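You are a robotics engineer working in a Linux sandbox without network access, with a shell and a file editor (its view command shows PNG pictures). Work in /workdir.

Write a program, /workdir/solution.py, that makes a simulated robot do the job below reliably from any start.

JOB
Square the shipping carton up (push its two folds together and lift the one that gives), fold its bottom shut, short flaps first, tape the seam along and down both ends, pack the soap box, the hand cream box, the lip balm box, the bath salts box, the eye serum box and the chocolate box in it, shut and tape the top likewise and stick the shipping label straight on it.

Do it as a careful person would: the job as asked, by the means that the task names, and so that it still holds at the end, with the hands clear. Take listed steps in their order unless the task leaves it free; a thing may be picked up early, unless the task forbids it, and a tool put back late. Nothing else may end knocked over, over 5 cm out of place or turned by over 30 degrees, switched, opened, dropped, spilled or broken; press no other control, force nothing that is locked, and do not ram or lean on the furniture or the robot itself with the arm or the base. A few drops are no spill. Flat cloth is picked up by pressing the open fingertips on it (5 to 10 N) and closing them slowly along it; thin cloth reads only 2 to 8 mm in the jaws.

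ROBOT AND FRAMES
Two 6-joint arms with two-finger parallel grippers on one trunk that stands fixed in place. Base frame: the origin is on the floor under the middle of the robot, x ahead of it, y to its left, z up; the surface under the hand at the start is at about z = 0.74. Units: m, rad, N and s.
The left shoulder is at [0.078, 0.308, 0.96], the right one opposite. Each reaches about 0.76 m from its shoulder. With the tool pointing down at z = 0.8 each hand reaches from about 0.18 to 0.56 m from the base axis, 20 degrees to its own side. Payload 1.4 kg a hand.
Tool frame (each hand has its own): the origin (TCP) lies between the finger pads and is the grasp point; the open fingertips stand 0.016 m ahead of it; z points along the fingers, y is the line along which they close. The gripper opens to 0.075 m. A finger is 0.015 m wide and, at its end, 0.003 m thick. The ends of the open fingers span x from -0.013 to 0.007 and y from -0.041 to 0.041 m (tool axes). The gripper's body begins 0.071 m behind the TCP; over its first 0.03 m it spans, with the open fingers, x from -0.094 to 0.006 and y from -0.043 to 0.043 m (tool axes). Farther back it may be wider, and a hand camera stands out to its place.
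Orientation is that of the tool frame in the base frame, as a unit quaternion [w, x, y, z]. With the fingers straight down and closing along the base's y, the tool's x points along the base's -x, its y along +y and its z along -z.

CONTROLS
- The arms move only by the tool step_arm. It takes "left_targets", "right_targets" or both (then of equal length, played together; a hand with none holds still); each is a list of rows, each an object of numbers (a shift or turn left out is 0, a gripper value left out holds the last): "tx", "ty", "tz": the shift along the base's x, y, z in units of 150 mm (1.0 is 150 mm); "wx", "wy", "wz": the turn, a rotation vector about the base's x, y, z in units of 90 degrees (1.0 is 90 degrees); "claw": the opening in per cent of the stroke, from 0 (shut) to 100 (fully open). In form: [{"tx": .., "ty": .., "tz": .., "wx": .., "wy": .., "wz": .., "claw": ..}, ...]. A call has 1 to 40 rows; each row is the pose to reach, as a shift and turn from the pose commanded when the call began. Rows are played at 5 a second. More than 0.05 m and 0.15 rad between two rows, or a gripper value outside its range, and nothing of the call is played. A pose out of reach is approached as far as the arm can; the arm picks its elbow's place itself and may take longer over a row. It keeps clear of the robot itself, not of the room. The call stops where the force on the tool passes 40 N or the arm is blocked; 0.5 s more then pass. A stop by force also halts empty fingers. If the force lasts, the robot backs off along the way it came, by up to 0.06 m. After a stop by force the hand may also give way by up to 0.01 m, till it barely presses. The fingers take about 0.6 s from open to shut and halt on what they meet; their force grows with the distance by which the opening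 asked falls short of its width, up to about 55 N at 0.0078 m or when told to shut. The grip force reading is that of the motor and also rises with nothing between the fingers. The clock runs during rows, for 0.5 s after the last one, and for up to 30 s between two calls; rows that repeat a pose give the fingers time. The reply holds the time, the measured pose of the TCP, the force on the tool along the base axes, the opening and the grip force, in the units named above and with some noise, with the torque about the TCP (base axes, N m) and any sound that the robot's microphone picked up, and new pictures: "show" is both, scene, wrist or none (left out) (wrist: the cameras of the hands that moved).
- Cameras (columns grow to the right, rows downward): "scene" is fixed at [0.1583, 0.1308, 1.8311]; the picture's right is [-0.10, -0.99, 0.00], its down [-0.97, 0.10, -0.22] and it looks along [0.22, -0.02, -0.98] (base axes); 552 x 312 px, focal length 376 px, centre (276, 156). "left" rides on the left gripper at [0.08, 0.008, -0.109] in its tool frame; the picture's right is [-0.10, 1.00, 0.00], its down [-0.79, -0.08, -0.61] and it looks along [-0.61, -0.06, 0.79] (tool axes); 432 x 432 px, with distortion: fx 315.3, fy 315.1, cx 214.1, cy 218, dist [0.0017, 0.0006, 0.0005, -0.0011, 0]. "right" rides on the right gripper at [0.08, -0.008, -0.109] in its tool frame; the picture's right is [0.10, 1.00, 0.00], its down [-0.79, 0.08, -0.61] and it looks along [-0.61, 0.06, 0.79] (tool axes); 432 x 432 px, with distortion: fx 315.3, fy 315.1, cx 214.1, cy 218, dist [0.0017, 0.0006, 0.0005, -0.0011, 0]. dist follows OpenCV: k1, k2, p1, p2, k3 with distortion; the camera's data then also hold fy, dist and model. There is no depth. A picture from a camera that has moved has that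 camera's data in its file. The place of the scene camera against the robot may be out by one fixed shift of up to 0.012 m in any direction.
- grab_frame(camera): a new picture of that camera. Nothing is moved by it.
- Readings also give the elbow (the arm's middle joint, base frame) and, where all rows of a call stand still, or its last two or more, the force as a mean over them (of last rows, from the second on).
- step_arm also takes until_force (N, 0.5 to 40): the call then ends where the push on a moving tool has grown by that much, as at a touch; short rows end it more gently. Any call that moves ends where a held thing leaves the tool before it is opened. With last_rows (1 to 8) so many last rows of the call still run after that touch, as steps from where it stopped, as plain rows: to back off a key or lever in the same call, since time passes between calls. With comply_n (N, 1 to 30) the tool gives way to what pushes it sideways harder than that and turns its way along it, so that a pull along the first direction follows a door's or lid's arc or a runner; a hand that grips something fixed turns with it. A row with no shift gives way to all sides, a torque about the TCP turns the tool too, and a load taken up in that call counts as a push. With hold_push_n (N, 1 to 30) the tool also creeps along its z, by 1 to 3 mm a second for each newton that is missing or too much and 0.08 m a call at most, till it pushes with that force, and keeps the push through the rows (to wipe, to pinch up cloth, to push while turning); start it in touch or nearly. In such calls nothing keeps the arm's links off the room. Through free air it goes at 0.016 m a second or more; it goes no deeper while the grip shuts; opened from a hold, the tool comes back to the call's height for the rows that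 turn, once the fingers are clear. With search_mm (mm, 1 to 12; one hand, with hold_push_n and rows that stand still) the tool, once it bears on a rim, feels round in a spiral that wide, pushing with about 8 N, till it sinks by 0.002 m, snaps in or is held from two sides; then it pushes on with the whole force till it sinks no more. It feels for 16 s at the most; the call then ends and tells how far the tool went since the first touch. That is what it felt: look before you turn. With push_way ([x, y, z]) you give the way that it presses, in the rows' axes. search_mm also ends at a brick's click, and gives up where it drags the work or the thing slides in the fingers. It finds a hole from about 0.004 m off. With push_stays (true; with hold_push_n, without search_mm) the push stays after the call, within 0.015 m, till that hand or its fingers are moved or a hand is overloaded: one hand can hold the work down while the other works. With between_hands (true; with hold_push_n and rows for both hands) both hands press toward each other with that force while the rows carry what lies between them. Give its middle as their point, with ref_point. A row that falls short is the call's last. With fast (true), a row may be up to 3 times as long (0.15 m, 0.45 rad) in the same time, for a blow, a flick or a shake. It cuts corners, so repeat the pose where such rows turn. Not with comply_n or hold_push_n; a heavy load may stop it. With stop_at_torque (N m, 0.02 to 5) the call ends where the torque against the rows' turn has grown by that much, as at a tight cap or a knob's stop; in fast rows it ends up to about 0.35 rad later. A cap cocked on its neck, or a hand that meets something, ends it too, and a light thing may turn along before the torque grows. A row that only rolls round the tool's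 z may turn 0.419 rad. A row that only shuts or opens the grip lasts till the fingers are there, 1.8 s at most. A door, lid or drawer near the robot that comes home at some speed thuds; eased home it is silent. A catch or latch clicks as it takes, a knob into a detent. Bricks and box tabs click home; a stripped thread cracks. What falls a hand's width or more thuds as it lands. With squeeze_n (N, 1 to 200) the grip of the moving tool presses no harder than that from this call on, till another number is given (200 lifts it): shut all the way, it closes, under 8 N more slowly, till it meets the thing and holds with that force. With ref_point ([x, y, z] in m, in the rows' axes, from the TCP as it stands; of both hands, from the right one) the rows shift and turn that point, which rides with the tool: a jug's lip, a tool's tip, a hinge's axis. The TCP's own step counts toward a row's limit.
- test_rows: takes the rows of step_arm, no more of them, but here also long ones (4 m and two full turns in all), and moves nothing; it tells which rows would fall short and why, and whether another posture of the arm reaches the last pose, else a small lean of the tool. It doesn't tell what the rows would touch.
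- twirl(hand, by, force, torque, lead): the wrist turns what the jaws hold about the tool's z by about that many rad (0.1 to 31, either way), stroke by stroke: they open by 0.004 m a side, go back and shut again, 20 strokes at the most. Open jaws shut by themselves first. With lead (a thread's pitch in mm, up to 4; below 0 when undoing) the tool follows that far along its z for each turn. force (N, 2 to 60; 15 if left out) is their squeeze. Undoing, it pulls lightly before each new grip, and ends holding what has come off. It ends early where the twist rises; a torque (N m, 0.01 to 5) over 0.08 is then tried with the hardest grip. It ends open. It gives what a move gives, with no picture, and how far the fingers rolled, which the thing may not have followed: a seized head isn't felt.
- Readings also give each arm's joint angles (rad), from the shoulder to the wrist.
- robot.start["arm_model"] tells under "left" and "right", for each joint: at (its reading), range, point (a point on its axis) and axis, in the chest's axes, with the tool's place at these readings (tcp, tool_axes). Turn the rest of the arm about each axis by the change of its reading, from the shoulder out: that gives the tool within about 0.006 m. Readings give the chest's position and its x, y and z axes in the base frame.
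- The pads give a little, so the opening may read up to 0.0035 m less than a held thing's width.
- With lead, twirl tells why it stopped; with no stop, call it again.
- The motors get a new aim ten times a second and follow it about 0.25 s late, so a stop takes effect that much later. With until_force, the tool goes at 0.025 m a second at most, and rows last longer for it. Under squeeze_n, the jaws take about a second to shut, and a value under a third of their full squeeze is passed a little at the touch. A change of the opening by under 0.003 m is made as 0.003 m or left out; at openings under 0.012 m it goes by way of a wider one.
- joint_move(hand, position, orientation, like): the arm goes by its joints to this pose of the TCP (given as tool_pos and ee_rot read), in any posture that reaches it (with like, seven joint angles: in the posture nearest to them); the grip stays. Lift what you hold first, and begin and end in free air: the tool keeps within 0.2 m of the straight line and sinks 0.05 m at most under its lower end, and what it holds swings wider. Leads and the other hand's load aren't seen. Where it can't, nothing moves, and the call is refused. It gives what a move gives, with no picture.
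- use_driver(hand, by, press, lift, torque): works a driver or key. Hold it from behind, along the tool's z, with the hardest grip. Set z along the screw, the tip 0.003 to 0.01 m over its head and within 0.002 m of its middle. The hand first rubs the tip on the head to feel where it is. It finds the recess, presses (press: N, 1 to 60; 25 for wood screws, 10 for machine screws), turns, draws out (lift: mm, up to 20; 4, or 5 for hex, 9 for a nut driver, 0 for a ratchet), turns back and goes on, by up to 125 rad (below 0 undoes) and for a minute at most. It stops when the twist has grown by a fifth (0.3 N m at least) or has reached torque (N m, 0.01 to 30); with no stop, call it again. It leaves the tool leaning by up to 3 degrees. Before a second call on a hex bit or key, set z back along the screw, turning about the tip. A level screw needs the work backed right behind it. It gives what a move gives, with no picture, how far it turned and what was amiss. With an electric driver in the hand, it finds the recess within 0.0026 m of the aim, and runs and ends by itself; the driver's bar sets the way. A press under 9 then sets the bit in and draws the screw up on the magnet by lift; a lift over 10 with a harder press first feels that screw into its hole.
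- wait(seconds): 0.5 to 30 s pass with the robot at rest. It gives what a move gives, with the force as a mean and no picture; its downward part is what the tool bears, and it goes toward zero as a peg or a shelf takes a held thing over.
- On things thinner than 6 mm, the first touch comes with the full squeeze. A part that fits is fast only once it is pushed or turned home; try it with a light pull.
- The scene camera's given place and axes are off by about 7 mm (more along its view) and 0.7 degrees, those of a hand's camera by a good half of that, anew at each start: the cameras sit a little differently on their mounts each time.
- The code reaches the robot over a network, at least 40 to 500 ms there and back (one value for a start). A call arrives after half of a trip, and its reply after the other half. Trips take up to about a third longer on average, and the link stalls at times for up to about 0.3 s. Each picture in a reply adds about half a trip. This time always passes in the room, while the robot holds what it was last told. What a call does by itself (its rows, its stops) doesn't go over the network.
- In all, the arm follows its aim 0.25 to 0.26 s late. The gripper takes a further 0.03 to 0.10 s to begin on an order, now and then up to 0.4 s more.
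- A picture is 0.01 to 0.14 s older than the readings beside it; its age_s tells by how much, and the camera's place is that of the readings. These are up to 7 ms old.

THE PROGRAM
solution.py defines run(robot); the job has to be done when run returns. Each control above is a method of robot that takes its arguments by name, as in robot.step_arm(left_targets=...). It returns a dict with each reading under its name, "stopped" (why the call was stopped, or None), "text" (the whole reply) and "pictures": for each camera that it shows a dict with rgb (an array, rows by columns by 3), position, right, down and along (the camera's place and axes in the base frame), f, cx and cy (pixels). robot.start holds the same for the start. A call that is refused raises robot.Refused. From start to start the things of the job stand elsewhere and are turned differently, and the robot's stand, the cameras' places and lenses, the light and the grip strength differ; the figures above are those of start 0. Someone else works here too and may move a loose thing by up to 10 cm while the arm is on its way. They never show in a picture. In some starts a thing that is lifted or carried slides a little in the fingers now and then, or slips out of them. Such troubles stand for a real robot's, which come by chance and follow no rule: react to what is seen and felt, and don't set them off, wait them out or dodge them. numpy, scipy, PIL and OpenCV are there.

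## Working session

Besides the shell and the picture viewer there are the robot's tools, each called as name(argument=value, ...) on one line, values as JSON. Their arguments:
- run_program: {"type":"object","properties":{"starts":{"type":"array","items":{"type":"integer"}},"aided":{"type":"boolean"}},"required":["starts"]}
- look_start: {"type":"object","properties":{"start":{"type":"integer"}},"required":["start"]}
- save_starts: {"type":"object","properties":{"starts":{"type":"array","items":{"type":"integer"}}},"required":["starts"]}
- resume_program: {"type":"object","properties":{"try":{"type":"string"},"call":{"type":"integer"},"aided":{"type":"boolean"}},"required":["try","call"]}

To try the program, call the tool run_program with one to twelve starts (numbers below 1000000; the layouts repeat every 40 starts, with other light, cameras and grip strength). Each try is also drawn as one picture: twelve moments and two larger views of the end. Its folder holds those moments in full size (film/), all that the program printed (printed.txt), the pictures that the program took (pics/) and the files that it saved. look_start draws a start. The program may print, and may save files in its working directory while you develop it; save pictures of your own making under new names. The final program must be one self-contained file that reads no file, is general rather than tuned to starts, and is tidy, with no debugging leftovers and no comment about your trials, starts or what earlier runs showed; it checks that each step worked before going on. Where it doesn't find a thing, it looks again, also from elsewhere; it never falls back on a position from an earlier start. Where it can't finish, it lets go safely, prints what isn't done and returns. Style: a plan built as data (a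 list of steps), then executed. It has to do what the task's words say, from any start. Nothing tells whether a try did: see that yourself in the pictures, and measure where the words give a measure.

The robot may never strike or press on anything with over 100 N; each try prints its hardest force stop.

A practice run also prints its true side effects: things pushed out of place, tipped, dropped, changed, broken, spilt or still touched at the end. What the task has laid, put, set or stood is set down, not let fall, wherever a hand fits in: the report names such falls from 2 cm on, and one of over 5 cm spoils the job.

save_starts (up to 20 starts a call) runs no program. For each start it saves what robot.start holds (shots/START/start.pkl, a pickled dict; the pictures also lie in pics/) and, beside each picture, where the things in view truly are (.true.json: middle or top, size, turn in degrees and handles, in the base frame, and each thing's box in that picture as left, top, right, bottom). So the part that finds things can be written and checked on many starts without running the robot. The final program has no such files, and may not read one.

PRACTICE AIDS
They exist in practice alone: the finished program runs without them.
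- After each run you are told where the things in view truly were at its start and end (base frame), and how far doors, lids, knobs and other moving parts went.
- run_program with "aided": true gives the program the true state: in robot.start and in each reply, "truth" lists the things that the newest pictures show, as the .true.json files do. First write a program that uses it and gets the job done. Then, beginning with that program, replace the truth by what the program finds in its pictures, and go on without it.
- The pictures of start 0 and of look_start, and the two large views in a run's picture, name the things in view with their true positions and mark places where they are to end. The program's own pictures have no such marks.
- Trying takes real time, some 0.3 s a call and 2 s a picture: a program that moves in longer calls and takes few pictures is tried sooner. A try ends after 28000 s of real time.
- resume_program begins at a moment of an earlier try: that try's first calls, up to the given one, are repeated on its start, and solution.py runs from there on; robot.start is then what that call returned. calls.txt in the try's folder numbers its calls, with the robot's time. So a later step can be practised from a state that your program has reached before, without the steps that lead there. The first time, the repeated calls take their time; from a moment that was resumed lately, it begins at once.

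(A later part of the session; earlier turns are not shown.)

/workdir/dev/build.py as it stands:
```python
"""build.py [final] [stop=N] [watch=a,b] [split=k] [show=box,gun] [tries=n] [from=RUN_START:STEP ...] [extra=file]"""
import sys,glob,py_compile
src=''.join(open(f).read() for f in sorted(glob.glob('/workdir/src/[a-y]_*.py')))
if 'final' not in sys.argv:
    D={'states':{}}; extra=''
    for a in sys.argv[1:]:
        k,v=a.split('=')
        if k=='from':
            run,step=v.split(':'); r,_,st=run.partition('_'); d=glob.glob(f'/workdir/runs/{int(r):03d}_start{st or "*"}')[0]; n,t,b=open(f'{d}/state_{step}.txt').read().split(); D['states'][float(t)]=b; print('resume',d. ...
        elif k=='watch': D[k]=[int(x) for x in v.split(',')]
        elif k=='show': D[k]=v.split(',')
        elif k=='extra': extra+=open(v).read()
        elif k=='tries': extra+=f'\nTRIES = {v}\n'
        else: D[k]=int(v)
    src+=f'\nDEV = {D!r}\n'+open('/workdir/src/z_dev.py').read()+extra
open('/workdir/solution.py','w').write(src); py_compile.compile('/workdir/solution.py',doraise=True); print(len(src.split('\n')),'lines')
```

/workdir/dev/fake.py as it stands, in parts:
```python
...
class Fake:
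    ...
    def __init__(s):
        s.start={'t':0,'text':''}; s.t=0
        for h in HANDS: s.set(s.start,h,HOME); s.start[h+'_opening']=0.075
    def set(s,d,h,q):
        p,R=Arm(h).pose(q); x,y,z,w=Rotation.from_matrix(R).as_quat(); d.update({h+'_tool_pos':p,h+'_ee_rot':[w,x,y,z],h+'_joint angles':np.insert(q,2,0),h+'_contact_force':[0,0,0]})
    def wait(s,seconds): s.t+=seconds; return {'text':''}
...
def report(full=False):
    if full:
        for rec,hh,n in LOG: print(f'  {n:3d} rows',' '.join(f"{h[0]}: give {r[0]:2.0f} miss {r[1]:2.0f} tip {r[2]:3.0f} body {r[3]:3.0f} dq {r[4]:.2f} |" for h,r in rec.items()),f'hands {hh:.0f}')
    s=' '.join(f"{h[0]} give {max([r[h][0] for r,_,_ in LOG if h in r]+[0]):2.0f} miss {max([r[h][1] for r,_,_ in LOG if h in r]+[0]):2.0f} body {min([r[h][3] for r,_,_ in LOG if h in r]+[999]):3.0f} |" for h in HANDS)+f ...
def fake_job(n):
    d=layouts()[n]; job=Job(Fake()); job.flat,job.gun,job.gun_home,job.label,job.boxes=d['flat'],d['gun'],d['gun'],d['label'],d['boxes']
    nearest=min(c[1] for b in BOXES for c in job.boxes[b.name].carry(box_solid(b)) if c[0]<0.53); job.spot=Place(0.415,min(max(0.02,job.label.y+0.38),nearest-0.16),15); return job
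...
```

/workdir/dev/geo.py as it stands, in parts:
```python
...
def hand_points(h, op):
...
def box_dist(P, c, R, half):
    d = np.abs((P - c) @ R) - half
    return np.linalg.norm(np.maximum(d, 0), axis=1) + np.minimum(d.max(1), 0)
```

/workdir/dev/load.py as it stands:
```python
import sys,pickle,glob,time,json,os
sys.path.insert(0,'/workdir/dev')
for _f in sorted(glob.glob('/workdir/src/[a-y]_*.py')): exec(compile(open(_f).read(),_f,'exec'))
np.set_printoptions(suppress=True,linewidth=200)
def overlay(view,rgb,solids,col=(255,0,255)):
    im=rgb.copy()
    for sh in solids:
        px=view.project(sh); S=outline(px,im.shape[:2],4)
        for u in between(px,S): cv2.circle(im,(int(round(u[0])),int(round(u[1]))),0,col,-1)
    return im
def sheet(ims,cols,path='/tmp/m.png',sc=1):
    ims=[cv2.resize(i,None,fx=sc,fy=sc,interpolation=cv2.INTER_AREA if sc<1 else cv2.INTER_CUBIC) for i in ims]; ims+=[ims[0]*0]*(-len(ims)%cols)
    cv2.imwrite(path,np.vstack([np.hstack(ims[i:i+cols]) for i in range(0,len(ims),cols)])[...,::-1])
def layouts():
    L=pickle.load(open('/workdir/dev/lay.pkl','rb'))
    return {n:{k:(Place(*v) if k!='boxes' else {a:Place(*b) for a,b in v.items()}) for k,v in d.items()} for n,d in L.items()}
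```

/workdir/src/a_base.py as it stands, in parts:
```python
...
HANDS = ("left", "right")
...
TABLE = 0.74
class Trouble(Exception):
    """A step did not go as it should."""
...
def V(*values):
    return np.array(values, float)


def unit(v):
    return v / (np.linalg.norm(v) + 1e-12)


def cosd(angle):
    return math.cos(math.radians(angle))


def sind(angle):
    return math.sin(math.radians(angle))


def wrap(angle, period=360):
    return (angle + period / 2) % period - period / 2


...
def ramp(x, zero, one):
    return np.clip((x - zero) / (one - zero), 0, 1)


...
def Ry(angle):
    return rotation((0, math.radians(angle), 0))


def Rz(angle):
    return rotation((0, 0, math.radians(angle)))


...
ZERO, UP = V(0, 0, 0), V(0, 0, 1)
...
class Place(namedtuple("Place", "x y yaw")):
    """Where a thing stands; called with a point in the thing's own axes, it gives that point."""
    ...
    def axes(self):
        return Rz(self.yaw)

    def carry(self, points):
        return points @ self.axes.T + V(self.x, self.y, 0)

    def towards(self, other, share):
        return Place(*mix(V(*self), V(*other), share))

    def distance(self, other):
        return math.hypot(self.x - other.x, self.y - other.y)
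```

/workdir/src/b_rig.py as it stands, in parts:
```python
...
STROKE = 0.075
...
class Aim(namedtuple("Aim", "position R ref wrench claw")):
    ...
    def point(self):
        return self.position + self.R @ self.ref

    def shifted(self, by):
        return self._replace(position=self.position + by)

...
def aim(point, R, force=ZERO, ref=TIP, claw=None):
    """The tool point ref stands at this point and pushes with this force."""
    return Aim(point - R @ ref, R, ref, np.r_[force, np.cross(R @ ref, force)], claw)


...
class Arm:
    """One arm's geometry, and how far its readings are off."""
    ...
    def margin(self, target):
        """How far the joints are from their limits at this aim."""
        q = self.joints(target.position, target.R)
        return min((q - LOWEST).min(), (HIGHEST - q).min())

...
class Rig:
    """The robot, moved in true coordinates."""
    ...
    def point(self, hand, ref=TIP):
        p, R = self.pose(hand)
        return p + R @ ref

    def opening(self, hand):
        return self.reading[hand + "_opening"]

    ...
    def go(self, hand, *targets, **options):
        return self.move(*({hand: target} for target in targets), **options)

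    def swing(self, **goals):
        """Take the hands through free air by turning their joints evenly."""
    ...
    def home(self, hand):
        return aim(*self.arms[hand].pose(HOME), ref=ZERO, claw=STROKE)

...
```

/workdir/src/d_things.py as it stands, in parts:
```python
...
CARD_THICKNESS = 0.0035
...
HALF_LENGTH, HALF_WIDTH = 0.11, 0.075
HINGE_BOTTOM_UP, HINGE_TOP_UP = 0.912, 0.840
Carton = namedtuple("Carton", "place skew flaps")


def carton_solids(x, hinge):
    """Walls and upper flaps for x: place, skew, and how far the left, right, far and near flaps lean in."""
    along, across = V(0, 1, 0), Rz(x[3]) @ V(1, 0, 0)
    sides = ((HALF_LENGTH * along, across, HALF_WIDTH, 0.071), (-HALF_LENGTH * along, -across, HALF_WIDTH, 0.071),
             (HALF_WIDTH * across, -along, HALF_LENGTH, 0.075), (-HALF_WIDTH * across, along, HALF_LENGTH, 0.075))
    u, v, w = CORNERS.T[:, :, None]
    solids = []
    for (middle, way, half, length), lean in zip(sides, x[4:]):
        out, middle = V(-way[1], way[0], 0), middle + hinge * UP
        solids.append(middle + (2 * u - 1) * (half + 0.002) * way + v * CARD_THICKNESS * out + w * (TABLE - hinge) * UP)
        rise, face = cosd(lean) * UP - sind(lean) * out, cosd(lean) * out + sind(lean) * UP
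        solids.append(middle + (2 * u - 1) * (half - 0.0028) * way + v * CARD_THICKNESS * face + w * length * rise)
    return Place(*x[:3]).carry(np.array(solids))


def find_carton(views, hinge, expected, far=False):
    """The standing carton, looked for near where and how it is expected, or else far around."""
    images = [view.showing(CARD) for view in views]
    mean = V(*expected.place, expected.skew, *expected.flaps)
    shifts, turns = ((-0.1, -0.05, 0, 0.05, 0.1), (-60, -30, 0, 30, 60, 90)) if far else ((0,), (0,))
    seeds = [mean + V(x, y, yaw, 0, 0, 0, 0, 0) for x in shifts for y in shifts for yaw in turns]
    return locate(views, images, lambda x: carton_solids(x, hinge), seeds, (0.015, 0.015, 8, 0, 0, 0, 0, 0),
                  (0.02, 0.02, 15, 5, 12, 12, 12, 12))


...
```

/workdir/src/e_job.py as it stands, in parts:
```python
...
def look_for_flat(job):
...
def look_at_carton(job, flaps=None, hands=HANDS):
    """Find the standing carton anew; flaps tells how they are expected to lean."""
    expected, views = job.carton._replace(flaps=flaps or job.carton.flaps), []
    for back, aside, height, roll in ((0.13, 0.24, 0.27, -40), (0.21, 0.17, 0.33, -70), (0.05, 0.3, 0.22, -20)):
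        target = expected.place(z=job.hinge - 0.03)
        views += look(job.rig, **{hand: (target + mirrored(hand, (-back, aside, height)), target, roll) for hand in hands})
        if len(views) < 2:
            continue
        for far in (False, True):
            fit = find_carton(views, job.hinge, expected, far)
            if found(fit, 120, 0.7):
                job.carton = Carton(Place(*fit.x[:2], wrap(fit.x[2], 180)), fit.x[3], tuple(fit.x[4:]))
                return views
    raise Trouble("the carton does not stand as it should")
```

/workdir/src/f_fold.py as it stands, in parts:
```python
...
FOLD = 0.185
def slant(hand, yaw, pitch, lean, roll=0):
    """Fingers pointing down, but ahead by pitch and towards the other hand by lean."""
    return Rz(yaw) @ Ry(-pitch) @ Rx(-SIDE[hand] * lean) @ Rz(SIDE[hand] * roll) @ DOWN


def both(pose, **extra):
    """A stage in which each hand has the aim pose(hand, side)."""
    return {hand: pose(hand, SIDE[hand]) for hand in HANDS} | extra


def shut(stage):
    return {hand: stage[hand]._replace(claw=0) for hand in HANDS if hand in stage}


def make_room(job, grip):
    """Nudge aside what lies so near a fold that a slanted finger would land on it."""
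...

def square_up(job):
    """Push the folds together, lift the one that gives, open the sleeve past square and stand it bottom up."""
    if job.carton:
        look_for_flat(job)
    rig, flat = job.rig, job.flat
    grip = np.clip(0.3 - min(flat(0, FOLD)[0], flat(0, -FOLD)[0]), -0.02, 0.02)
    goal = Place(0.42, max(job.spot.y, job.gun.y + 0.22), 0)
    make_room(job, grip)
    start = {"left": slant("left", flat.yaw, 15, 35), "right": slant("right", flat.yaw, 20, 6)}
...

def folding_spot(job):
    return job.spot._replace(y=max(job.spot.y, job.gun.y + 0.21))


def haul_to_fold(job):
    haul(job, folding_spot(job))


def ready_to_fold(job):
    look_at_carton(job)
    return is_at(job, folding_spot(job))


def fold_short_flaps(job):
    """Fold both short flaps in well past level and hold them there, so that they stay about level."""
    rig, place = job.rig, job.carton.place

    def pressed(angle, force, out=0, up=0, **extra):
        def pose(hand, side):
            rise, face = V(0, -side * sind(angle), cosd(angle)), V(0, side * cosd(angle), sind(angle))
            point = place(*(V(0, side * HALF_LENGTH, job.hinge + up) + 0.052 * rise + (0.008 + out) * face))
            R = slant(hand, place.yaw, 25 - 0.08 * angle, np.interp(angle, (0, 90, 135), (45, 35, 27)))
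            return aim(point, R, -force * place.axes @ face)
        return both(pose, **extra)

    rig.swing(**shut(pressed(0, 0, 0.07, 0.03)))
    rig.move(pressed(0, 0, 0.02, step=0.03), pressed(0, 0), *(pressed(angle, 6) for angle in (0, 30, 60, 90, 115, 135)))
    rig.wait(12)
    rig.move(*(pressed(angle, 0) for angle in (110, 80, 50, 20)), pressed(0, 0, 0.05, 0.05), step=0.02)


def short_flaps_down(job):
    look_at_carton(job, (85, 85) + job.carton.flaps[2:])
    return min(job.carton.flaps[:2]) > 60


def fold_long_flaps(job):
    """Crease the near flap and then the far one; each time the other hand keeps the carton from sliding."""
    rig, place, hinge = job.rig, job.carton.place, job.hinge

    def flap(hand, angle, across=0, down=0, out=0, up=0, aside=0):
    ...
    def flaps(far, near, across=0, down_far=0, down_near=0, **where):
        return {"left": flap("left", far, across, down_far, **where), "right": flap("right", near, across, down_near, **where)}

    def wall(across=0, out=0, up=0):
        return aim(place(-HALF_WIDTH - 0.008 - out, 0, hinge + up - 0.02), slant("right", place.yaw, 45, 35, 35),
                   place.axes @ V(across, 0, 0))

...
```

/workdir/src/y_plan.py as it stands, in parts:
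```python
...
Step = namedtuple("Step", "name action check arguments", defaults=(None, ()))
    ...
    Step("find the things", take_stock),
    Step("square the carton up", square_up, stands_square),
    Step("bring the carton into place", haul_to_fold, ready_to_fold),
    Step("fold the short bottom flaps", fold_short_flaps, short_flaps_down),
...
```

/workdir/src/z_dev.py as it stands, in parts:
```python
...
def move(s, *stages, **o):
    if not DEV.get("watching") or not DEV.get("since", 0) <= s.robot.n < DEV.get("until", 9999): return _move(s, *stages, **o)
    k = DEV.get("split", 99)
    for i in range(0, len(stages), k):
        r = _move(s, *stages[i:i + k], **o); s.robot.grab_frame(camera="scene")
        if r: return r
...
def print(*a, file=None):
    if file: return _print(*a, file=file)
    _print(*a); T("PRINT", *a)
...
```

```bash
cd /workdir; for s in 8 24 34; do echo "--- $s"; sed -n '/==== 2/,$p' runs/066_start$s/trace.txt | cut -c1-190 | grep -v "fit \[" | head -24; done
```

```text
--- 8
==== 2 square the carton up
[26] t=61 | l [0.438 0.324 0.85 ] e[ 1 -1  0] r0 F[ 3 -0  0] op0 | r [ 0.481 -0.029  0.851] e[-1 -3  1] r1 F[-3 -2 -1] op0 
[27] t=67 | l [0.431 0.343 0.827] e[-4  0 -3] r1 F[-0  0 -2] op0 | r [ 0.484 -0.048  0.826] e[ 0 -4 -4] r1 F[-1 -1 -1] op0 
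[28] scene t=67 C[0.471, 0.225, 0.742] y-83 t0 in[0.43, 0.22, 0.818] Bw178 Fb0 Lb0 Lw2 Rb-0 Rw2
[29] t=70 | l [0.434 0.345 0.852] e[-1 -1  2] r0 F[ 2 -1 -1] op0 | r [ 0.483 -0.047  0.849] e[-1 -0 -1] r1 F[2 2 0] op0 
[30] t=73 | l [0.436 0.346 0.744] e[2 1 9] r1 F[-2  1  4] op0 | r [ 0.487 -0.045  0.742] e[2 2 7] r1 F[-0  1  2] op0 
[31] scene t=73 C[0.471, 0.225, 0.742] y-83 t0 Bb0 Bw178 Lb0 Lw2 Rb-0 Rt-0 Rw2
[32] t=75 | l [0.431 0.331 0.743] e[-4 -6 -0] r2 F[ 1  3 -0] op0 | r [ 0.479 -0.032  0.744] e[-4 11  1] r2 F[-2 -2  0] op0 
[33] scene t=75 C[0.472, 0.224, 0.742] y-83 t0 Bb0 Bw178 Fb0 Lb0 Lw2 Rb-0 Rw2
[34] t=82 | l [0.436 0.303 0.8  ] e[-0 -4 -1] r1 F[-2  6  1] op0 | r [ 0.472 -0.011  0.842] e[ 3 17  4] r3 F[-2 -7  3] op0 
[35] scene t=82 C[0.475, 0.201, 0.771] y-84 t15 Bb0 Bw119.8 Fb0.1 Lb0 Lt0 Lw60.2 Rb0.3 Rw60.2
[36] t=85 | l [0.428 0.192 0.894] e[-2 -6  2] r2 F[ 2  8 -1] op0 | r [0.43  0.04  0.894] e[-0 10  7] r2 F[-0 -7 -0] op0 
[37] scene t=85 C[0.461, 0.115, 0.819] y-89 t44 Bb0 Bw45 Lb0 Lt0 Lw135 Rb0.3 Rt-0 Rw135
[39] t=94 | l [0.419 0.197 0.875] e[-1 -2 -5] r1 F[-1  5 -3] op0 GIVE6 | r [0.424 0.048 0.929] e[ 4 19 49] r10 F[ 2 -5  6] op0 
[40] scene t=94 C[0.385, 0.093, 0.839] y-121 t47 in[0.402, 0.069, 0.921] Bb0 Bw45 Fb0.1 Lw135 Rb0.3 Rt-2.5 Rw135
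[41] t=98 | l [0.422 0.322 0.995] e[ 2 -2 -5] r2 F[-2 -2 -1] op0 GIVE2 | r [ 0.421 -0.095  0.998] e[ 1  2 -2] r1 F[-2  0 -1] op0 
[42] scene t=98 C[0.4, 0.1, 0.855] y-126 t68 in[0.445, 0.068, 0.922] Bb0 Bw88.3 Fb0.1 Lb0 Rb0.3 Rt-0.6 Rw91.7
[43] t=102 | l [0.343 0.243 1.087] e[3 1 0] r0 F[2 1 2] op75 | r [ 0.317 -0.014  1.077] e[ 2  0 -3] r1 F[1 1 1] op75 
[44] left t=102 C[0.4, 0.1, 0.855] y-126 t68 in[0.445, 0.068, 0.922] Bb0 Bw88.3 Fb0.1 Lb0 Lw91.7 Rb0.3 Rw91.7
[45] right t=102 C[0.4, 0.1, 0.855] y-126 t68 in[0.445, 0.068, 0.922] Bb0 Bw88.3 Fb0.1 Lb0 Lw91.7 Rb0.3 Rw91.7
[46] t=107 | l [0.246 0.202 1.11 ] e[ 1 -2  1] r0 F[ 1  0 -0] op75 | r [0.24  0.011 1.097] e[ 1  2 -0] r0 F[-1  2  1] op75 
[47] left t=107 C[0.4, 0.1, 0.855] y-126 t68 in[0.445, 0.068, 0.922] Bb0 Bw88.3 Fb0.1 Lb0 Rb0.3 Rt-0.6 Rw91.7
[48] right t=107 C[0.4, 0.1, 0.855] y-126 t68 in[0.445, 0.068, 0.922] Bb0 Bw88.3 Fb0.1 Lb0 Rb0.3 Rt-0.6 Rw91.7
[49] t=112 | l [0.378 0.267 1.048] e[-0  0 -1] r0 F[ 1 -0  0] op75 | r [ 0.418 -0.065  1.054] e[8 2 0] r2 F[-6 -0 -4] op75 
--- 24
==== 2 square the carton up
[26] t=55 | l [0.523 0.21  0.848] e[-4 -1 -2] r11 F[6 0 0] op0 GIVE11 | r [ 0.29  -0.107  0.85 ] e[ 1 -1  0] r1 F[0 0 1] op0 
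[27] t=58 | l [0.52  0.208 0.741] e[-7 -2  6] r6 F[-5 -0  2] op0 GIVE10 | r [ 0.29  -0.106  0.737] e[1 0 2] r18 F[-2 -2  4] op0 GIVE18 
[28] scene t=58 in[0.406, 0.147, 0.818] Bt0 Bw178 Fb0 Lb0 Lt0 Lw2 Rt-0 Rw2
[29] t=59 | l [0.526 0.206 0.753] e[ 5  2 12] r8 F[-4  3  7] op0 GIVE8 | r [ 0.294 -0.102  0.742] e[3 1 3] r16 F[ 0 -1  3] op0 GIVE18 
[30] scene t=59 in[0.398, 0.141, 0.82] Bt0 Bw178 Fb0.1 Lb0 Lt0 Lw2 Rt-0 Rw2
[31] t=66 | l [0.502 0.202 0.789] e[  9  11 -10] r4 F[ 9  8 -3] op0 GIVE9 | r [ 0.323 -0.115  0.828] e[ -8 -11  -5] r4 F[-4 -7  1] op0 GIVE17 
[32] scene t=66 in[0.391, 0.146, 0.863] Bt0 Bw178 Ft0 Lb0 Lt0 Lw2 Rt-0 Rw2
[33] t=69 | l [0.422 0.1   0.883] e[-8 -4 -6] r2 F[-1  6 -3] op0 | r [ 0.427 -0.055  0.893] e[-3  9 11] r2 F[-3 -6  1] op0 
[34] scene t=69 C[0.408, 0.017, 0.813] y-90 t40 Bt0 Bw45 Ft0 Lb0 Lt-0 Lw135 Rt-0 Rw135
[36] t=77 | l [0.417 0.107 0.846] e[-3  2  1] r0 F[-4  8  0] op0 | r [ 0.422 -0.05   0.883] e[ 2 15 38] r7 F[ 0 -6  6] op0 
[37] scene t=77 Bb0 Bt0 Bw45 Ft1.3 Lb0 Lt-0 Lw135 Rt-0 Rw135
[38] t=80 | l [0.419 0.229 0.962] e[-1 -1 -3] r1 F[ 0 -0 -1] op0 | r [ 0.418 -0.189  0.963] e[-2  1 -2] r1 F[-0  1 -1] op0 
[39] scene t=80 Bt0 Bw89 Lb0 Lt-0 Lw91 Rb0.4 Rt-0 Rw91
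[40] t=86 | l [0.335 0.15  1.085] e[ 2  1 -3] r1 F[ 1 -0  1] op75 | r [ 0.323 -0.107  1.084] e[-0  0 -0] r0 F[1 1 1] op75 
[41] left t=86 C[0.406, 0.015, 0.742] y-90 t0 Bb0 Bt0 Bw89 Lb0 Lt-0 Lw91 Rb0.4 Rw91
[42] right t=86 C[0.406, 0.015, 0.742] y-90 t0 Bb0 Bt0 Bw89 Lb0 Lt-0 Lw91 Rb0.4 Rw91
[43] t=89 | l [0.242 0.115 1.102] e[ 0 -2 -0] r0 F[ 0 -1  1] op75 | r [ 0.238 -0.085  1.097] e[-1  0  0] r1 F[-1  2  2] op75 
[44] left t=89 C[0.406, 0.015, 0.742] y-90 t0 Bb0 Bt0 Bw89 Lb0 Lw91 Rb0.4 Rt-0 Rw91
[45] right t=89 C[0.406, 0.015, 0.742] y-90 t0 Bb0 Bt0 Bw89 Lb0 Lw91 Rb0.4 Rt-0 Rw91
[46] t=93 | l [0.382 0.184 1.053] e[-1 -0  1] r0 F[-4  1 -2] op75 | r [ 0.417 -0.151  1.05 ] e[13  3 -2] r4 F[-4  1 -3] op75 
[47] left t=93 C[0.406, 0.015, 0.742] y-90 t0 Bb0 Bt0 Bw89 Lb0 Lw91 Rb0.4 Rt-0 Rw91
[48] right t=93 Bb0 Bt0 Bw89 Lb0 Lt-0 Lw91 Rb0.4 Rt-0 Rw91
PRINT square the carton up: the carton does not stand as it should
--- 34
==== 2 square the carton up
[28] t=62 | l [0.308 0.149 0.853] e[-0  0  3] r1 F[-0 -0  1] op0 
[29] t=68 | l [0.303 0.166 0.828] e[-1 -0 -2] r2 F[ 1 -1 -0] op0 GIVE15 
[30] scene t=68 in[0.313, 0.044, 0.818] Bb0 Bt0 Bw178 Fb0 Ft0 Lb0 Lt0 Lw2
[31] t=71 | l [0.303 0.168 0.849] e[-0 -1 -1] r1 F[ 1 -0 -0] op0 | r [ 0.4   -0.215  0.854] e[1 0 4] r0 F[-1 -0  0] op0 
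[32] t=74 | l [0.304 0.168 0.737] e[ 0 -1  2] r19 F[-2 -1  2] op0 GIVE19 | r [ 0.4   -0.215  0.737] e[1 1 2] r0 F[0 0 1] op0 
[33] scene t=74 in[0.313, 0.044, 0.818] Bb0 Bw178 Lb0 Lt0 Lw2 Rb-0 Rw2
[34] t=76 | l [0.311 0.157 0.741] e[ 6 -3  4] r17 F[0 2 1] op0 GIVE19 | r [ 0.394 -0.203  0.741] e[-5  8  2] r2 F[-2 -1  2] op0 
[35] scene t=76 in[0.314, 0.044, 0.818] Bb0 Bw178 Lb0 Lt0 Lw2 Rb-0 Rw2
[36] t=82 | l [0.344 0.126 0.811] e[  7 -19  16] r6 F[ 0 -0  0] op0 GIVE18 | r [ 0.388 -0.154  0.836] e[-13  30   3] r7 F[-2  0 -1] op0 
[37] scene t=82 in[0.313, 0.055, 0.818] Bw178 Fb0.4 Ft0.3 Lb0 Lt-0.2 Lw2 Rb0.2 Rw2
[38] t=86 | l [0.424 0.064 0.901] e[ -6 -24  15] r6 F[3 0 1] op0 | r [ 0.423 -0.057  0.899] e[-7 24 17] r6 F[ 2 -1  0] op0 
[39] scene t=86 in[0.313, 0.055, 0.818] Bb0.2 Bt0.3 Bw178 Ft0.3 Lt-0.2 Lw2 Rt0.1 Rw2
[41] t=94 | l [0.419 0.066 0.895] e[ -1 -22  15] r4 F[0 0 1] op0 | r [ 0.418 -0.059  0.897] e[-2 23 17] r5 F[ 0 -1  1] op0 
[42] scene t=94 in[0.313, 0.055, 0.818] Bb0.2 Bt0.3 Bw178 Ft0.3 Lt-0.2 Lw2 Rt0.1 Rw2
[43] t=97 | l [0.421 0.214 0.996] e[ 1  0 -4] r1 F[-4 -1 -2] op0 | r [ 0.419 -0.205  0.995] e[-1  1 -5] r1 F[-3  1 -1] op0 
[44] scene t=97 in[0.313, 0.055, 0.818] Bw178 Ft0.3 Lt-0.2 Lw2 Rb0.2 Rt0.1 Rw2
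[45] t=103 | l [0.33  0.131 1.085] e[ 2 -0 -1] r1 F[ 2 -0  2] op75 | r [ 0.326 -0.124  1.082] e[ 1  1 -2] r1 F[1 1 1] op75 
[46] left t=103 in[0.313, 0.055, 0.818] Bb0.2 Bw178 Fb0.4 Lb0 Lt-0.2 Lw2 Rb0.2 Rw2
[47] right t=103 in[0.313, 0.055, 0.818] Bb0.2 Bt0.3 Bw178 Fb0.4 Ft0.3 Lb0 Lt-0.2 Lw2
[48] t=106 | l [0.24  0.105 1.098] e[ 0  0 -1] r1 F[ 1 -1  3] op75 | r [ 0.24  -0.099  1.098] e[ 0 -0 -0] r1 F[0 0 1] op75 
[49] left t=106 C[0.354, 0.064, 0.742] y-77 t0 in[0.313, 0.055, 0.818] Bb0.2 Bw178 Fb0.4 Ft0.3 Lb0 Lt-0.2 Lw2
[50] right t=106 C[0.354, 0.064, 0.742] y-77 t0 in[0.313, 0.055, 0.818] Bb0.2 Bw178 Fb0.4 Ft0.3 Lb0 Lt-0.2 Lw2
[51] t=111 | l [0.392 0.172 1.054] e[-1  0  0] r1 F[-3  0 -2] op75 | r [ 0.392 -0.166  1.055] e[-2 -0  1] r0 F[-3  0 -2] op75 
```

```bash
cd /workdir
cat > /tmp/t.py <<'E'
exec(open('/workdir/dev/fake.py').read())
shelf=(V(0,0,0.5),np.eye(3),V(0.18,0.45,0.39))
def pinch(place,e,hand,h,roll,s,bend=0):
    # place: middle of sleeve; e: elevation of its axis
    B=place.axes@Ry(e-90); z=TABLE+0.1235*sind(e)+0.0785*cosd(e)
    p=place(z=z)+B@V(0.077,s,0.1235-0.018)
    return aim(p,B@Ry(bend)@slant(hand,0,0,h,roll),ref=ZERO)
for y in (-0.03,0.02,0.12):
  res=[]
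  for hand in HANDS:
    a=Arm(hand); P,_=geo.hand_points(hand,0.05)
    for h in (0,15,25,35,45):
      for roll in (90,-90):
        for e0 in (20,30,40):
          for s in (-0.03,0,0.03):
            for y0 in (0,):
              for x1,y1 in ((0.415,15),(0.40,0),(0.385,0)):
                ts=[pinch(Place(0.43,y,y0),0,hand,h,roll,s,e0)]
                ts.append(ts[0].shifted(-0.05*ts[0].R[:,2]))
                for k in np.linspace(0,1,5): ts.append(pinch(Place(0.43,y,y0).towards(Place(x1,y,y1),k),e0+(90-e0)*k,hand,h,roll,s))
                m=[a.margin(t) for t in ts]; c=min(geo.box_dist(P@t.R.T+t.position,*shelf).min() for t in ts[:3])
                res.append((min(min(m),c*10),hand,h,roll,e0,s,x1,y1,np.round(m,2),round(c,3)))
  res.sort(key=lambda r:-r[0]); print('y',y)
  seen=set()
  for r in res:
    k=(r[1],r[3],r[4],r[6])
    if k not in seen and r[0]>0.05: seen.add(k); print('  ',round(r[0],2),*r[1:])
    if len(seen)>8: break
E
python3 /tmp/t.py
```

```text
y -0.03
   0.47 left 45 -90 40 -0.03 0.415 15 [0.61 0.47 1.   1.13 0.98 0.74 0.53] 0.054
   0.45 left 45 -90 40 -0.03 0.385 0 [0.61 0.47 1.   1.09 1.02 0.75 0.45] 0.054
   0.37 right 35 -90 40 0.03 0.385 0 [0.51 0.41 0.93 1.05 0.89 0.63 0.37] 0.054
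   0.37 left 45 -90 40 0 0.4 0 [0.5  0.37 0.91 1.06 1.05 0.79 0.45] 0.054
   0.34 left 35 -90 30 0 0.415 15 [0.53 0.4  0.79 1.1  0.99 0.69 0.36] 0.034
   0.34 left 45 -90 30 -0.03 0.385 0 [0.54 0.37 0.78 1.05 1.14 0.82 0.45] 0.034
   0.32 right 35 -90 40 0 0.4 0 [0.41 0.32 0.85 1.   0.88 0.61 0.32] 0.054
   0.31 left 45 -90 30 -0.03 0.4 0 [0.54 0.37 0.78 1.04 1.11 0.75 0.31] 0.034
   0.29 right 35 -90 30 0.03 0.385 0 [0.42 0.29 0.69 1.02 1.   0.69 0.37] 0.034
y 0.02
   0.43 right 45 -90 40 0.03 0.385 0 [0.57 0.43 0.97 1.08 1.05 0.78 0.5 ] 0.054
   0.38 left 35 -90 40 -0.03 0.415 15 [0.54 0.44 0.95 1.11 0.89 0.67 0.38] 0.054
   0.36 left 35 -90 40 -0.03 0.385 0 [0.54 0.44 0.95 1.06 0.89 0.63 0.36] 0.054
   0.36 right 45 -90 40 0.03 0.4 0 [0.57 0.43 0.97 1.08 1.02 0.72 0.36] 0.054
   0.33 right 45 -90 30 0.03 0.4 0 [0.5  0.33 0.75 1.03 1.12 0.79 0.36] 0.034
   0.33 right 45 -90 30 0.03 0.385 0 [0.5  0.33 0.75 1.04 1.13 0.85 0.5 ] 0.034
   0.32 left 35 -90 30 -0.03 0.415 15 [0.45 0.32 0.72 1.07 1.   0.71 0.38] 0.034
   0.32 left 35 -90 30 -0.03 0.385 0 [0.45 0.32 0.72 1.03 1.   0.68 0.36] 0.034
   0.32 left 35 -90 40 0 0.4 0 [0.44 0.35 0.87 1.02 0.88 0.61 0.32] 0.054
y 0.12
   0.28 right 45 -90 30 -0.03 0.385 0 [0.65 0.48 0.89 1.07 1.04 0.7  0.28] 0.034
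   0.28 right 45 -90 40 -0.03 0.385 0 [0.72 0.57 1.02 1.12 0.91 0.62 0.28] 0.054
   0.26 left 25 -90 40 -0.03 0.415 15 [0.33 0.3  0.8  1.   0.76 0.5  0.26] 0.054
   0.23 left 25 -90 40 0 0.385 0 [0.25 0.23 0.74 0.89 0.74 0.48 0.23] 0.054
   0.18 left 35 -90 40 -0.03 0.4 0 [0.23 0.18 0.72 0.9  0.86 0.59 0.31] 0.054
   0.16 left 45 90 40 0.03 0.415 15 [0.16 0.16 0.47 0.39 0.3  0.23 0.16] 0.054
   0.16 left 45 90 40 0.03 0.4 0 [0.16 0.16 0.47 0.47 0.47 0.47 0.39] 0.054
   0.16 left 45 90 40 0.03 0.385 0 [0.16 0.16 0.47 0.47 0.47 0.47 0.42] 0.054
   0.15 left 25 -90 30 -0.03 0.415 15 [0.22 0.15 0.54 0.95 0.87 0.56 0.26] 0.034
```

```bash
cd /workdir; python3 - <<'E'
p='src/f_fold.py'; s=open(p).read()
old=s[s.index("def square_up(job):"):s.index("def fold_short_flaps(job):")]
new='''def folding_spot(job):
    return job.spot._replace(y=max(job.spot.y, job.gun.y + 0.215))


def square_up(job):
    """Push the folds together, lift the one that gives, open the sleeve past square and lay it on its long wall."""
    if job.carton:
        look_for_flat(job)
    rig, flat, goal = job.rig, job.flat, Place(0.425, folding_spot(job).y, 0)
    grip = np.clip(0.31 - min(flat(0, FOLD)[0], flat(0, -FOLD)[0]), -0.015, 0.025)
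    job.carton = Carton(goal, 0, (0, 0, 0, 0), True)
    make_room(job, grip)
    start = {"left": slant("left", flat.yaw, 15, 35), "right": slant("right", flat.yaw, 20, 6)}

    def beside(z, **extra):
        return both(lambda hand, side: aim(flat(grip, side * (FOLD + 0.013), z), start[hand]), **extra)

    rig.swing(**shut(beside(0.85)))
    rig.move(beside(0.76, step=0.025), beside(0.73, step=0.005))
    floor = {hand: rig.point(hand)[2] for hand in HANDS}
    if max(floor.values()) > TABLE + 0.01:
        raise Trouble("a finger did not get down to the table")

    def push(force, lift, down, out=0, **extra):
        left = flat(grip, FOLD + 0.002 + out, floor["left"] + lift)
        right = flat(grip, -FOLD - 0.002 - out, floor["right"] + 0.001)
        way = unit(right - left)
        return {"left": aim(left, start["left"], force * way - down * UP),
                "right": aim(right, start["right"], -force * way - UP), **extra}

    def opened(front, end, force, step=0.015, out=0, up=0):
        """The front wall and the right end wall rise by these angles from the corner that stays on the table."""
        share = ramp(max(front + end, 2 * end), 35, 150)
        corner = Place(*flat(grip, -0.035)[:2], flat.yaw).towards(Place(*goal(grip, -0.112)[:2], 0), share)
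        left = corner(0, 0.2215 * cosd(front) + out, floor["left"] + 0.2215 * sind(front) + up)
        right = corner(0, -0.151 * cosd(end) - out, floor["right"] + 0.149 * sind(end) + up / 3)
        way = force * unit(right - left)
        return {"left": aim(left, slant("left", corner.yaw, 15 - 5 * share, 35 + 10 * share), way),
                "right": aim(right, slant("right", corner.yaw, 20 - 10 * share, 6 + 39 * share), -way), "step": step}

    rig.move(push(0, 0.003, 0, 0.011), push(3, 0.002, 0), push(3, 0, 5, hold=2))
    rig.move(push(21, 0, 3, hold=2), push(21, 0.022, 0, step=0.006, hold=2), opened(11, 4, 21, 0.008),
             opened(11, 12, 15, 0.008), opened(10, 25, 11, 0.008), opened(15, 42, 7))
    rig.move(opened(27, 58, 5), opened(38, 78, 5), opened(42, 93, 6), opened(42, 93, 8))
    rig.wait(10)
    rig.move(opened(42, 93, 5), opened(30, 90, 3), opened(18, 87, 1), opened(7, 86, 0, out=0.006),
             opened(7, 86, 0, out=0.03), opened(7, 86, 0, 0.03, out=0.05, up=0.22))


def is_square(job):
    look_at_carton(job)
    return abs(job.carton.skew) < 20


def flap_pinch(job, place, hand, side, roll, lean, rise=90, bend=None):
    """A pinch on the far or the near long flap, with the carton's open end risen so far from the level."""
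    half, skew = (HINGE_BOTTOM_UP + 0.075 - TABLE) / 2, job.carton.skew
    body = place.axes @ Ry(rise - 90)
    flap = Ry(-side * job.carton.flaps[side < 0:][2] if bend is None else bend)
    middle = place(z=TABLE + half * sind(rise) + (HALF_WIDTH + CARD_THICKNESS) * cosd(rise))
    hinge = side * (HALF_WIDTH + 0.002) * Rz(skew)[:, 0] + (job.hinge - TABLE - half) * UP
    return aim(middle + body @ (hinge + flap @ V(0, 0, 0.056)), body @ flap @ slant(hand, 0, 0, lean, roll), ref=ZERO)


def backed(target, by, claw=None):
    return target.shifted(-by * target.R[:, 2])._replace(claw=claw)


def carry_by_flap(job, ways, path):
    """Take the pinch that suits the arms best, and follow path(way) with it."""
    rig = job.rig
    way = max(ways, key=lambda way: min(rig.arms[way[0]].margin(backed(target, 0.02)) for target in path(way)))
    hand, (first, *further) = way[0], path(way)
    rig.swing(**{other: rig.home(other) for other in HANDS} | {hand: backed(first, 0.065, STROKE)})
    rig.go(hand, first, step=0.02)
    rig.move({hand: further[0]._replace(claw=0), "hold": 4})
    if rig.opening(hand) < 0.0008:
        raise Trouble("the flap is not between the fingers")
    rig.go(hand, *further[1:], step=0.015)
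    rig.grip(hand, 0.04)
    rig.go(hand, backed(further[-1], 0.07), step=0.02)


def stand_up(job):
    """Pinch the upper bottom flap of the lying sleeve, and tip the sleeve up by it."""
    place, goal = job.carton.place, folding_spot(job)

    def path(way):
        bent = flap_pinch(job, place, *way, 0, 30)
        return [bent.shifted(-0.016 * UP), bent] + [
            flap_pinch(job, place.towards(goal, ramp(rise, 30, 90)), *way, rise, 0).shifted(0.006 * (rise < 90) * UP)
            for rise in (30, 45, 60, 75, 85, 90)]

    if job.carton.lying:
        carry_by_flap(job, itertools.product(HANDS, [1], [-90], (25, 35)), path)
        job.carton = job.carton._replace(place=goal, lying=False)
    else:
        haul(job, goal)


def is_at(job, goal):
    return job.carton.place.distance(goal) < 0.015 and abs(job.carton.place.yaw - goal.yaw) < 5


def haul(job, goal):
    """Slide the standing carton to the goal by one of its upright long flaps."""
    def path(way):
        return [flap_pinch(job, place.towards(goal, share), *way).shifted(lift * UP)
                for share, lift in ((0, 0), (0, 0), (0.1, 0.003), (0.5, 0.003), (0.9, 0.003), (1, 0))]

    place = job.carton.place
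    if not is_at(job, goal):
        carry_by_flap(job, itertools.product(HANDS, (1, -1), (-90, 90), (5, 25)), path)
        job.carton = job.carton._replace(place=goal)


def ready_to_fold(job):
    look_at_carton(job)
    return not job.carton.lying and is_at(job, folding_spot(job))


'''
s=s.replace(old,new); open(p,'w').write(s)
p='src/y_plan.py'; s=open(p).read()
s=s.replace('square_up, stands_square)','square_up, is_square)').replace('Step("bring the carton into place", haul_to_fold, ready_to_fold)','Step("stand it bottom up", stand_up, ready_to_fold)'); open(p,'w').write(s)
p='src/d_things.py'; s=open(p).read()
s=s.replace('Carton = namedtuple("Carton", "place skew flaps")','Carton = namedtuple("Carton", "place skew flaps lying", defaults=[False])')
s=s.replace("def carton_solids(x, hinge):","def carton_solids(x, hinge, lying=False):")
s=s.replace('''    return Place(*x[:3]).carry(np.array(solids))

''','''    solids = np.array(solids)
    if lying:
        solids = (solids - 0.8635 * UP) @ Ry(90) + (TABLE + HALF_WIDTH * across[0] + CARD_THICKNESS) * UP
    return Place(*x[:3]).carry(solids)

''')
s=s.replace('"""The standing carton, looked for near','"""The opened carton, looked for near')
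s=s.replace("lambda x: carton_solids(x, hinge), seeds, (0.015, 0.015, 8, 0, 0, 0, 0, 0),\n                  (0.02","lambda x: carton_solids(x, hinge, expected.lying), seeds,\n                  (0.015, 0.015, 8, 0, 0, 0, 0, 0), (0.02")
open(p,'w').write(s)
p='src/e_job.py'; s=open(p).read()
s=s.replace("job.carton = Carton(Place(*fit.x[:2], wrap(fit.x[2], 180)), fit.x[3], tuple(fit.x[4:]))","job.carton = Carton(Place(*fit.x[:2], wrap(fit.x[2], 180)), fit.x[3], tuple(fit.x[4:]), expected.lying)")
open(p,'w').write(s)
E
cat > /tmp/t.py <<'E'
exec(open('/workdir/dev/fake.py').read())
print((V(0.075,0,0.1)@Ry(90)).round(3), (Ry(-90)@V(0.075,0,0.1)).round(3))
Rig.opening=lambda s,h: max(s.reading[h+'_opening'],0.001)
for n in (8,13,24,20,6,34,3,15):
    job=fake_job(n)
    square_up(job); print(n,'spot',V(*job.spot).round(2),'sq',report(n==8))
    job.rig.swing(**{h:job.rig.home(h) for h in HANDS}); report()
    stand_up(job); print('   stand',V(*job.carton.place).round(2),report(n==8))
E
python3 /tmp/t.py
```

```text
[-0.1    0.     0.075] [-0.1    0.     0.075]
   18 rows l: give  0 miss  0 tip 107 body 128 dq 0.05 | r: give  0 miss  0 tip 107 body 128 dq 0.09 | hands 196
   24 rows l: give  0 miss  0 tip  12 body  33 dq 0.09 | r: give  0 miss  0 tip  12 body  33 dq 0.08 | hands 195
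   10 rows l: give  0 miss  0 tip  82 body 105 dq 0.09 | r: give  0 miss  0 tip  89 body 110 dq 0.04 | hands 253
   11 rows l: give  0 miss  0 tip -14 body   2 dq 0.07 | r: give  0 miss  0 tip -13 body   9 dq 0.07 | hands 370
    6 rows l: give  0 miss  0 tip -14 body   2 dq 0.04 | r: give  0 miss  0 tip -12 body  10 dq 0.03 | hands 349
   28 rows l: give  0 miss  0 tip -14 body   2 dq 0.02 | r: give  0 miss  0 tip -12 body  10 dq 0.06 | hands 329
   14 rows l: give  0 miss  0 tip  52 body  67 dq 0.03 | r: give  0 miss  0 tip  92 body 110 dq 0.04 | hands 152
   22 rows l: give  0 miss  0 tip  13 body  26 dq 0.11 | r: give  0 miss  0 tip 135 body 126 dq 0.04 | hands 152
8 spot [ 0.42  0.06 15.  ] sq l give  0 miss  0 body   2 | r give  0 miss  0 body   9 | hands 152
   19 rows l: give  0 miss  0 tip  68 body  46 dq 0.09 | r: give  0 miss  0 tip 160 body 182 dq 0.00 | hands 260
    4 rows l: give  0 miss  0 tip  80 body  46 dq 0.13 | hands 255
    6 rows l: give  0 miss  0 tip 138 body  53 dq 0.06 | hands 250
   19 rows l: give  0 miss  0 tip 150 body  74 dq 0.16 | hands 238
    3 rows l: give  0 miss  0 tip 211 body 232 dq 0.00 | hands 343
    4 rows l: give  0 miss  0 tip 226 body 248 dq 0.10 | hands 342
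   stand [ 0.42  0.11 15.  ] l give  0 miss  0 body  46 | r give  0 miss  0 body 182 | hands 238
13 spot [ 0.42  0.02 15.  ] sq l give  0 miss  0 body   2 | r give  0 miss  0 body   9 | hands 152
   stand [ 0.42  0.02 15.  ] l give  0 miss  0 body  46 | r give  0 miss  0 body 182 | hands 179
24 spot [ 0.42  0.02 15.  ] sq l give  8 miss  0 body   2 | r give 16 miss  0 body  10 | hands 152
   stand [ 0.42  0.02 15.  ] l give  0 miss  0 body  46 | r give  0 miss  0 body 182 | hands 179
20 spot [ 0.42  0.02 15.  ] sq l give 21 miss  0 body   4 | r give  0 miss  0 body   9 | hands 152
   stand [ 0.42  0.02 15.  ] l give  0 miss  0 body  46 | r give  0 miss  0 body 182 | hands 179
6 spot [ 0.42  0.02 15.  ] sq l give  0 miss  0 body   2 | r give  3 miss  0 body   9 | hands 152
   stand [ 0.42  0.02 15.  ] l give  0 miss  0 body  46 | r give  0 miss  0 body 182 | hands 179
34 spot [ 0.42  0.   15.  ] sq l give 16 miss  0 body   5 | r give  0 miss  0 body   9 | hands 152
   stand [ 0.42  0.   15.  ] l give  0 miss  0 body  46 | r give  0 miss  0 body 182 | hands 165
3 spot [ 0.42  0.02 15.  ] sq l give  0 miss  0 body   2 | r give  0 miss  0 body   9 | hands 152
   stand [ 0.42  0.02 15.  ] l give  0 miss  0 body  46 | r give  0 miss  0 body 182 | hands 179
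15 spot [ 0.42 -0.01 15.  ] sq l give  0 miss  0 body   2 | r give  0 miss  0 body   9 | hands 152
   stand [ 0.42 -0.01 15.  ] l give  0 miss  0 body  46 | r give  0 miss  0 body 182 | hands 155
```

```bash
cd /workdir; python3 dev/build.py tries=1 watch=2,3; cat > dev/tr.sh <<'E'
#!/bin/bash
# tr.sh RUN FROMSTEP [maxlines]: short traces
for d in /workdir/runs/$(printf %03d $1)_start*; do echo "--- ${d##*/}"; sed -n "/==== $2 /,\$p" $d/trace.txt | grep -v "^\[[0-9]*\] right t=" | sed 's/ op0//g; s/ op75//g' | cut -c1-${W:-170} | head -${3:-60}; done
E
chmod +x dev/tr.sh
```

```text
1237 lines
```

run_program(starts=[8,34], aided=true)

```text
start 8: the program ran to its end; ended at 132 s after 57 calls; force stops 0; side effects: none; picture: runs/067_start8/film.png
truly, at the start (base frame, m): shipping carton middle [0.471, 0.225, 0.742], turned -83.0 degrees; soap box middle [0.407, 0.404, 0.754], turned -78.0 degrees; hand cream box middle [0.37, 0.532, 0.755], turned -74.0 degrees; lip balm box middle [0.522, 0.413, 0.752], turned -108.0 degrees; bath salts box middle [0.531, 0.547, 0.756], turned -106.0 degrees; eye serum box middle [0.625, 0.405, 0.756], turned -90.0 degrees; chocolate box middle [0.678, 0.488, 0.751], turned -66.0 degrees; shipping label middle [0.41, -0.317, 0.815], turned -89.0 degrees; shipping carton back bottom flap middle [0.404, 0.066, 0.751], turned to 0.0 degrees (shut 90.0, open 0.0); shipping carton left bottom flap middle [0.385, 0.25, 0.748], turned to 0.0 degrees (shut 90.0, open 0.0); shipping carton front bottom flap middle [0.386, 0.215, 0.742], turned to 0.0 degrees (shut 90.0, open 0.0); shipping carton back wall middle [0.49, 0.077, 0.751], turned to 178.0 degrees (shut 90.0, open 0.0); shipping carton left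 wall middle [0.467, 0.26, 0.748], turned to 2.0 degrees (shut 90.0, open 0.0); blue tape gun middle [0.485, -0.108, 0.769], turned 0.0 degrees; shipping carton left top flap middle [0.549, 0.27, 0.748], turned to 0.0 degrees (shut 90.0, open 0.0); shipping carton back top flap middle [0.575, 0.087, 0.751], turned to 0.0 degrees (shut 90.0, open 0.0)
truly, at the end (base frame, m): shipping carton middle [0.486, 0.115, 0.864], turned -76.0 degrees; soap box middle [0.407, 0.405, 0.754], turned -77.0 degrees; shipping carton inside top [0.56, 0.133, 0.906], turned -76.0 degrees; hand cream box middle [0.37, 0.532, 0.755], turned -74.0 degrees; lip balm box middle [0.522, 0.413, 0.752], turned -108.0 degrees; bath salts box middle [0.531, 0.547, 0.756], turned -106.0 degrees; eye serum box middle [0.625, 0.405, 0.756], turned -90.0 degrees; chocolate box middle [0.678, 0.488, 0.751], turned -66.0 degrees; shipping label middle [0.41, -0.317, 0.815], turned -89.0 degrees; shipping carton front bottom flap middle [0.486, 0.115, 0.95], turned to 0.0 degrees (shut 90.0, open 0.0); shipping carton left bottom flap middle [0.534, 0.243, 0.946], turned to 0.0 degrees (shut 90.0, open 0.0); shipping carton left wall middle [0.534, 0.243, 0.864], turned to 91.2 degrees (shut 90.0, open 0.0); shipping carton right bottom flap middle [0.586, 0.026, 0.946], turned to 0.2 degrees (shut 90.0, open 0.0); shipping carton back bottom flap middle [0.637, 0.155, 0.95], turned to -4.8 degrees (shut 90.0, open 0.0); shipping carton right wall middle [0.586, 0.026, 0.864], turned to 91.2 degrees (shut 90.0, open 0.0); shipping carton left top flap middle [0.534, 0.243, 0.782], turned to 0.0 degrees (shut 90.0, open 0.0)
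truly, parts that move: shipping carton back bottom flap turns from 90 (shut) to 0 (open) degrees: 0 at the start, -18.2 to 0.1 on the way, -4.8 at the end; shipping carton left bottom flap turns from 90 (shut) to 0 (open) degrees: 0 at the start, 0 to 0 on the way, 0 at the end; shipping carton front bottom flap turns from 90 (shut) to 0 (open) degrees: 0 at the start, 0 to 0 on the way, 0 at the end; shipping carton back wall turns from 90 (shut) to 0 (open) degrees: 178 at the start, 45 to 178 on the way, 87.9 at the end; shipping carton left wall turns from 90 (shut) to 0 (open) degrees: 2 at the start, 2 to 135 on the way, 91.2 at the end; shipping carton left top flap turns from 90 (shut) to 0 (open) degrees: 0 at the start, 0 to 0 on the way, 0 at the end; shipping carton back top flap turns from 90 (shut) to 0 (open) degrees: 0 at the start, 0 to 0.1 on the way, 0.1 at the end; shipping carton right bottom flap turns from 90 (shut) to 0 (open) degrees: -0 at the start, -0 to 0.2 on the way, 0.2 at the end
stand it bottom up: its check failed
FAILED 3 stand it bottom up

start 34: the program ran to its end; ended at 127 s after 59 calls; force stops 0; side effects: none; picture: runs/067_start34/film.png
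truly, at the start (base frame, m): shipping carton middle [0.354, 0.054, 0.742], turned -76.0 degrees; soap box middle [0.316, 0.227, 0.754], turned -87.0 degrees; shipping carton inside top [0.313, 0.044, 0.818], turned -76.0 degrees; hand cream box middle [0.276, 0.3, 0.755], turned -86.0 degrees; lip balm box middle [0.457, 0.24, 0.752], turned -99.0 degrees; bath salts box middle [0.423, 0.326, 0.756], turned -105.0 degrees; eye serum box middle [0.536, 0.172, 0.756], turned -99.0 degrees; chocolate box middle [0.568, 0.31, 0.751], turned -122.0 degrees; shipping label middle [0.392, -0.525, 0.815], turned -76.0 degrees; shipping carton front bottom flap middle [0.271, 0.033, 0.742], turned to 0.0 degrees (shut 90.0, open 0.0); shipping carton back bottom flap middle [0.306, -0.112, 0.751], turned to 0.0 degrees (shut 90.0, open 0.0); shipping carton left bottom flap middle [0.266, 0.068, 0.748], turned to 0.0 degrees (shut 90.0, open 0.0); shipping carton back wall middle [0.39, -0.092, 0.751], turned to 178.0 degrees (shut 90.0, open 0.0); shipping carton left wall middle [0.346, 0.088, 0.748], turned to 2.0 degrees (shut 90.0, open 0.0); shipping carton left top flap middle [0.426, 0.107, 0.748], turned to 0.0 degrees (shut 90.0, open 0.0); shipping carton front top flap middle [0.438, 0.074, 0.742], turned to 0.0 degrees (shut 90.0, open 0.0)
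truly, at the end (base frame, m): shipping carton middle [0.355, -0.026, 0.864], turned -69.0 degrees; soap box middle [0.315, 0.234, 0.754], turned -90.0 degrees; shipping carton inside top [0.426, 0.002, 0.906], turned -69.0 degrees; hand cream box middle [0.276, 0.3, 0.755], turned -86.0 degrees; eye serum box middle [0.536, 0.172, 0.756], turned -99.0 degrees; chocolate box middle [0.568, 0.31, 0.751], turned -122.0 degrees; shipping label middle [0.392, -0.525, 0.815], turned -76.0 degrees; shipping carton left bottom flap middle [0.385, 0.11, 0.946], turned to 0.0 degrees (shut 90.0, open 0.0); shipping carton front bottom flap middle [0.355, -0.025, 0.95], turned to 0.1 degrees (shut 90.0, open 0.0); shipping carton right bottom flap middle [0.465, -0.099, 0.946], turned to -0.0 degrees (shut 90.0, open 0.0); shipping carton left wall middle [0.385, 0.11, 0.864], turned to 92.7 degrees (shut 90.0, open 0.0); shipping carton back bottom flap middle [0.499, 0.037, 0.95], turned to -5.1 degrees (shut 90.0, open 0.0); shipping carton right wall middle [0.465, -0.099, 0.864], turned to 92.7 degrees (shut 90.0, open 0.0); shipping carton back wall middle [0.496, 0.036, 0.864], turned to 87.3 degrees (shut 90.0, open 0.0); shipping carton left top flap middle [0.385, 0.11, 0.782], turned to 0.0 degrees (shut 90.0, open 0.0); shipping carton front top flap middle [0.356, -0.025, 0.778], turned to 1.8 degrees (shut 90.0, open 0.0)
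truly, parts that move: shipping carton front bottom flap turns from 90 (shut) to 0 (open) degrees: 0 at the start, 0 to 0.1 on the way, 0.1 at the end; shipping carton back bottom flap turns from 90 (shut) to 0 (open) degrees: 0 at the start, -20.3 to 0 on the way, -5.1 at the end; shipping carton left bottom flap turns from 90 (shut) to 0 (open) degrees: 0 at the start, 0 to 0 on the way, 0 at the end; shipping carton back wall turns from 90 (shut) to 0 (open) degrees: 178 at the start, 45 to 178 on the way, 87.3 at the end; shipping carton left wall turns from 90 (shut) to 0 (open) degrees: 2 at the start, 2 to 135 on the way, 92.7 at the end; shipping carton left top flap turns from 90 (shut) to 0 (open) degrees: 0 at the start, 0 to 0 on the way, 0 at the end; shipping carton front top flap turns from 90 (shut) to 0 (open) degrees: 0 at the start, 0 to 1.8 on the way, 1.8 at the end; shipping carton right bottom flap turns from 90 (shut) to 0 (open) degrees: -0 at the start, -0 to -0 on the way, -0 at the end
stand it bottom up: its check failed
FAILED 3 stand it bottom up
```

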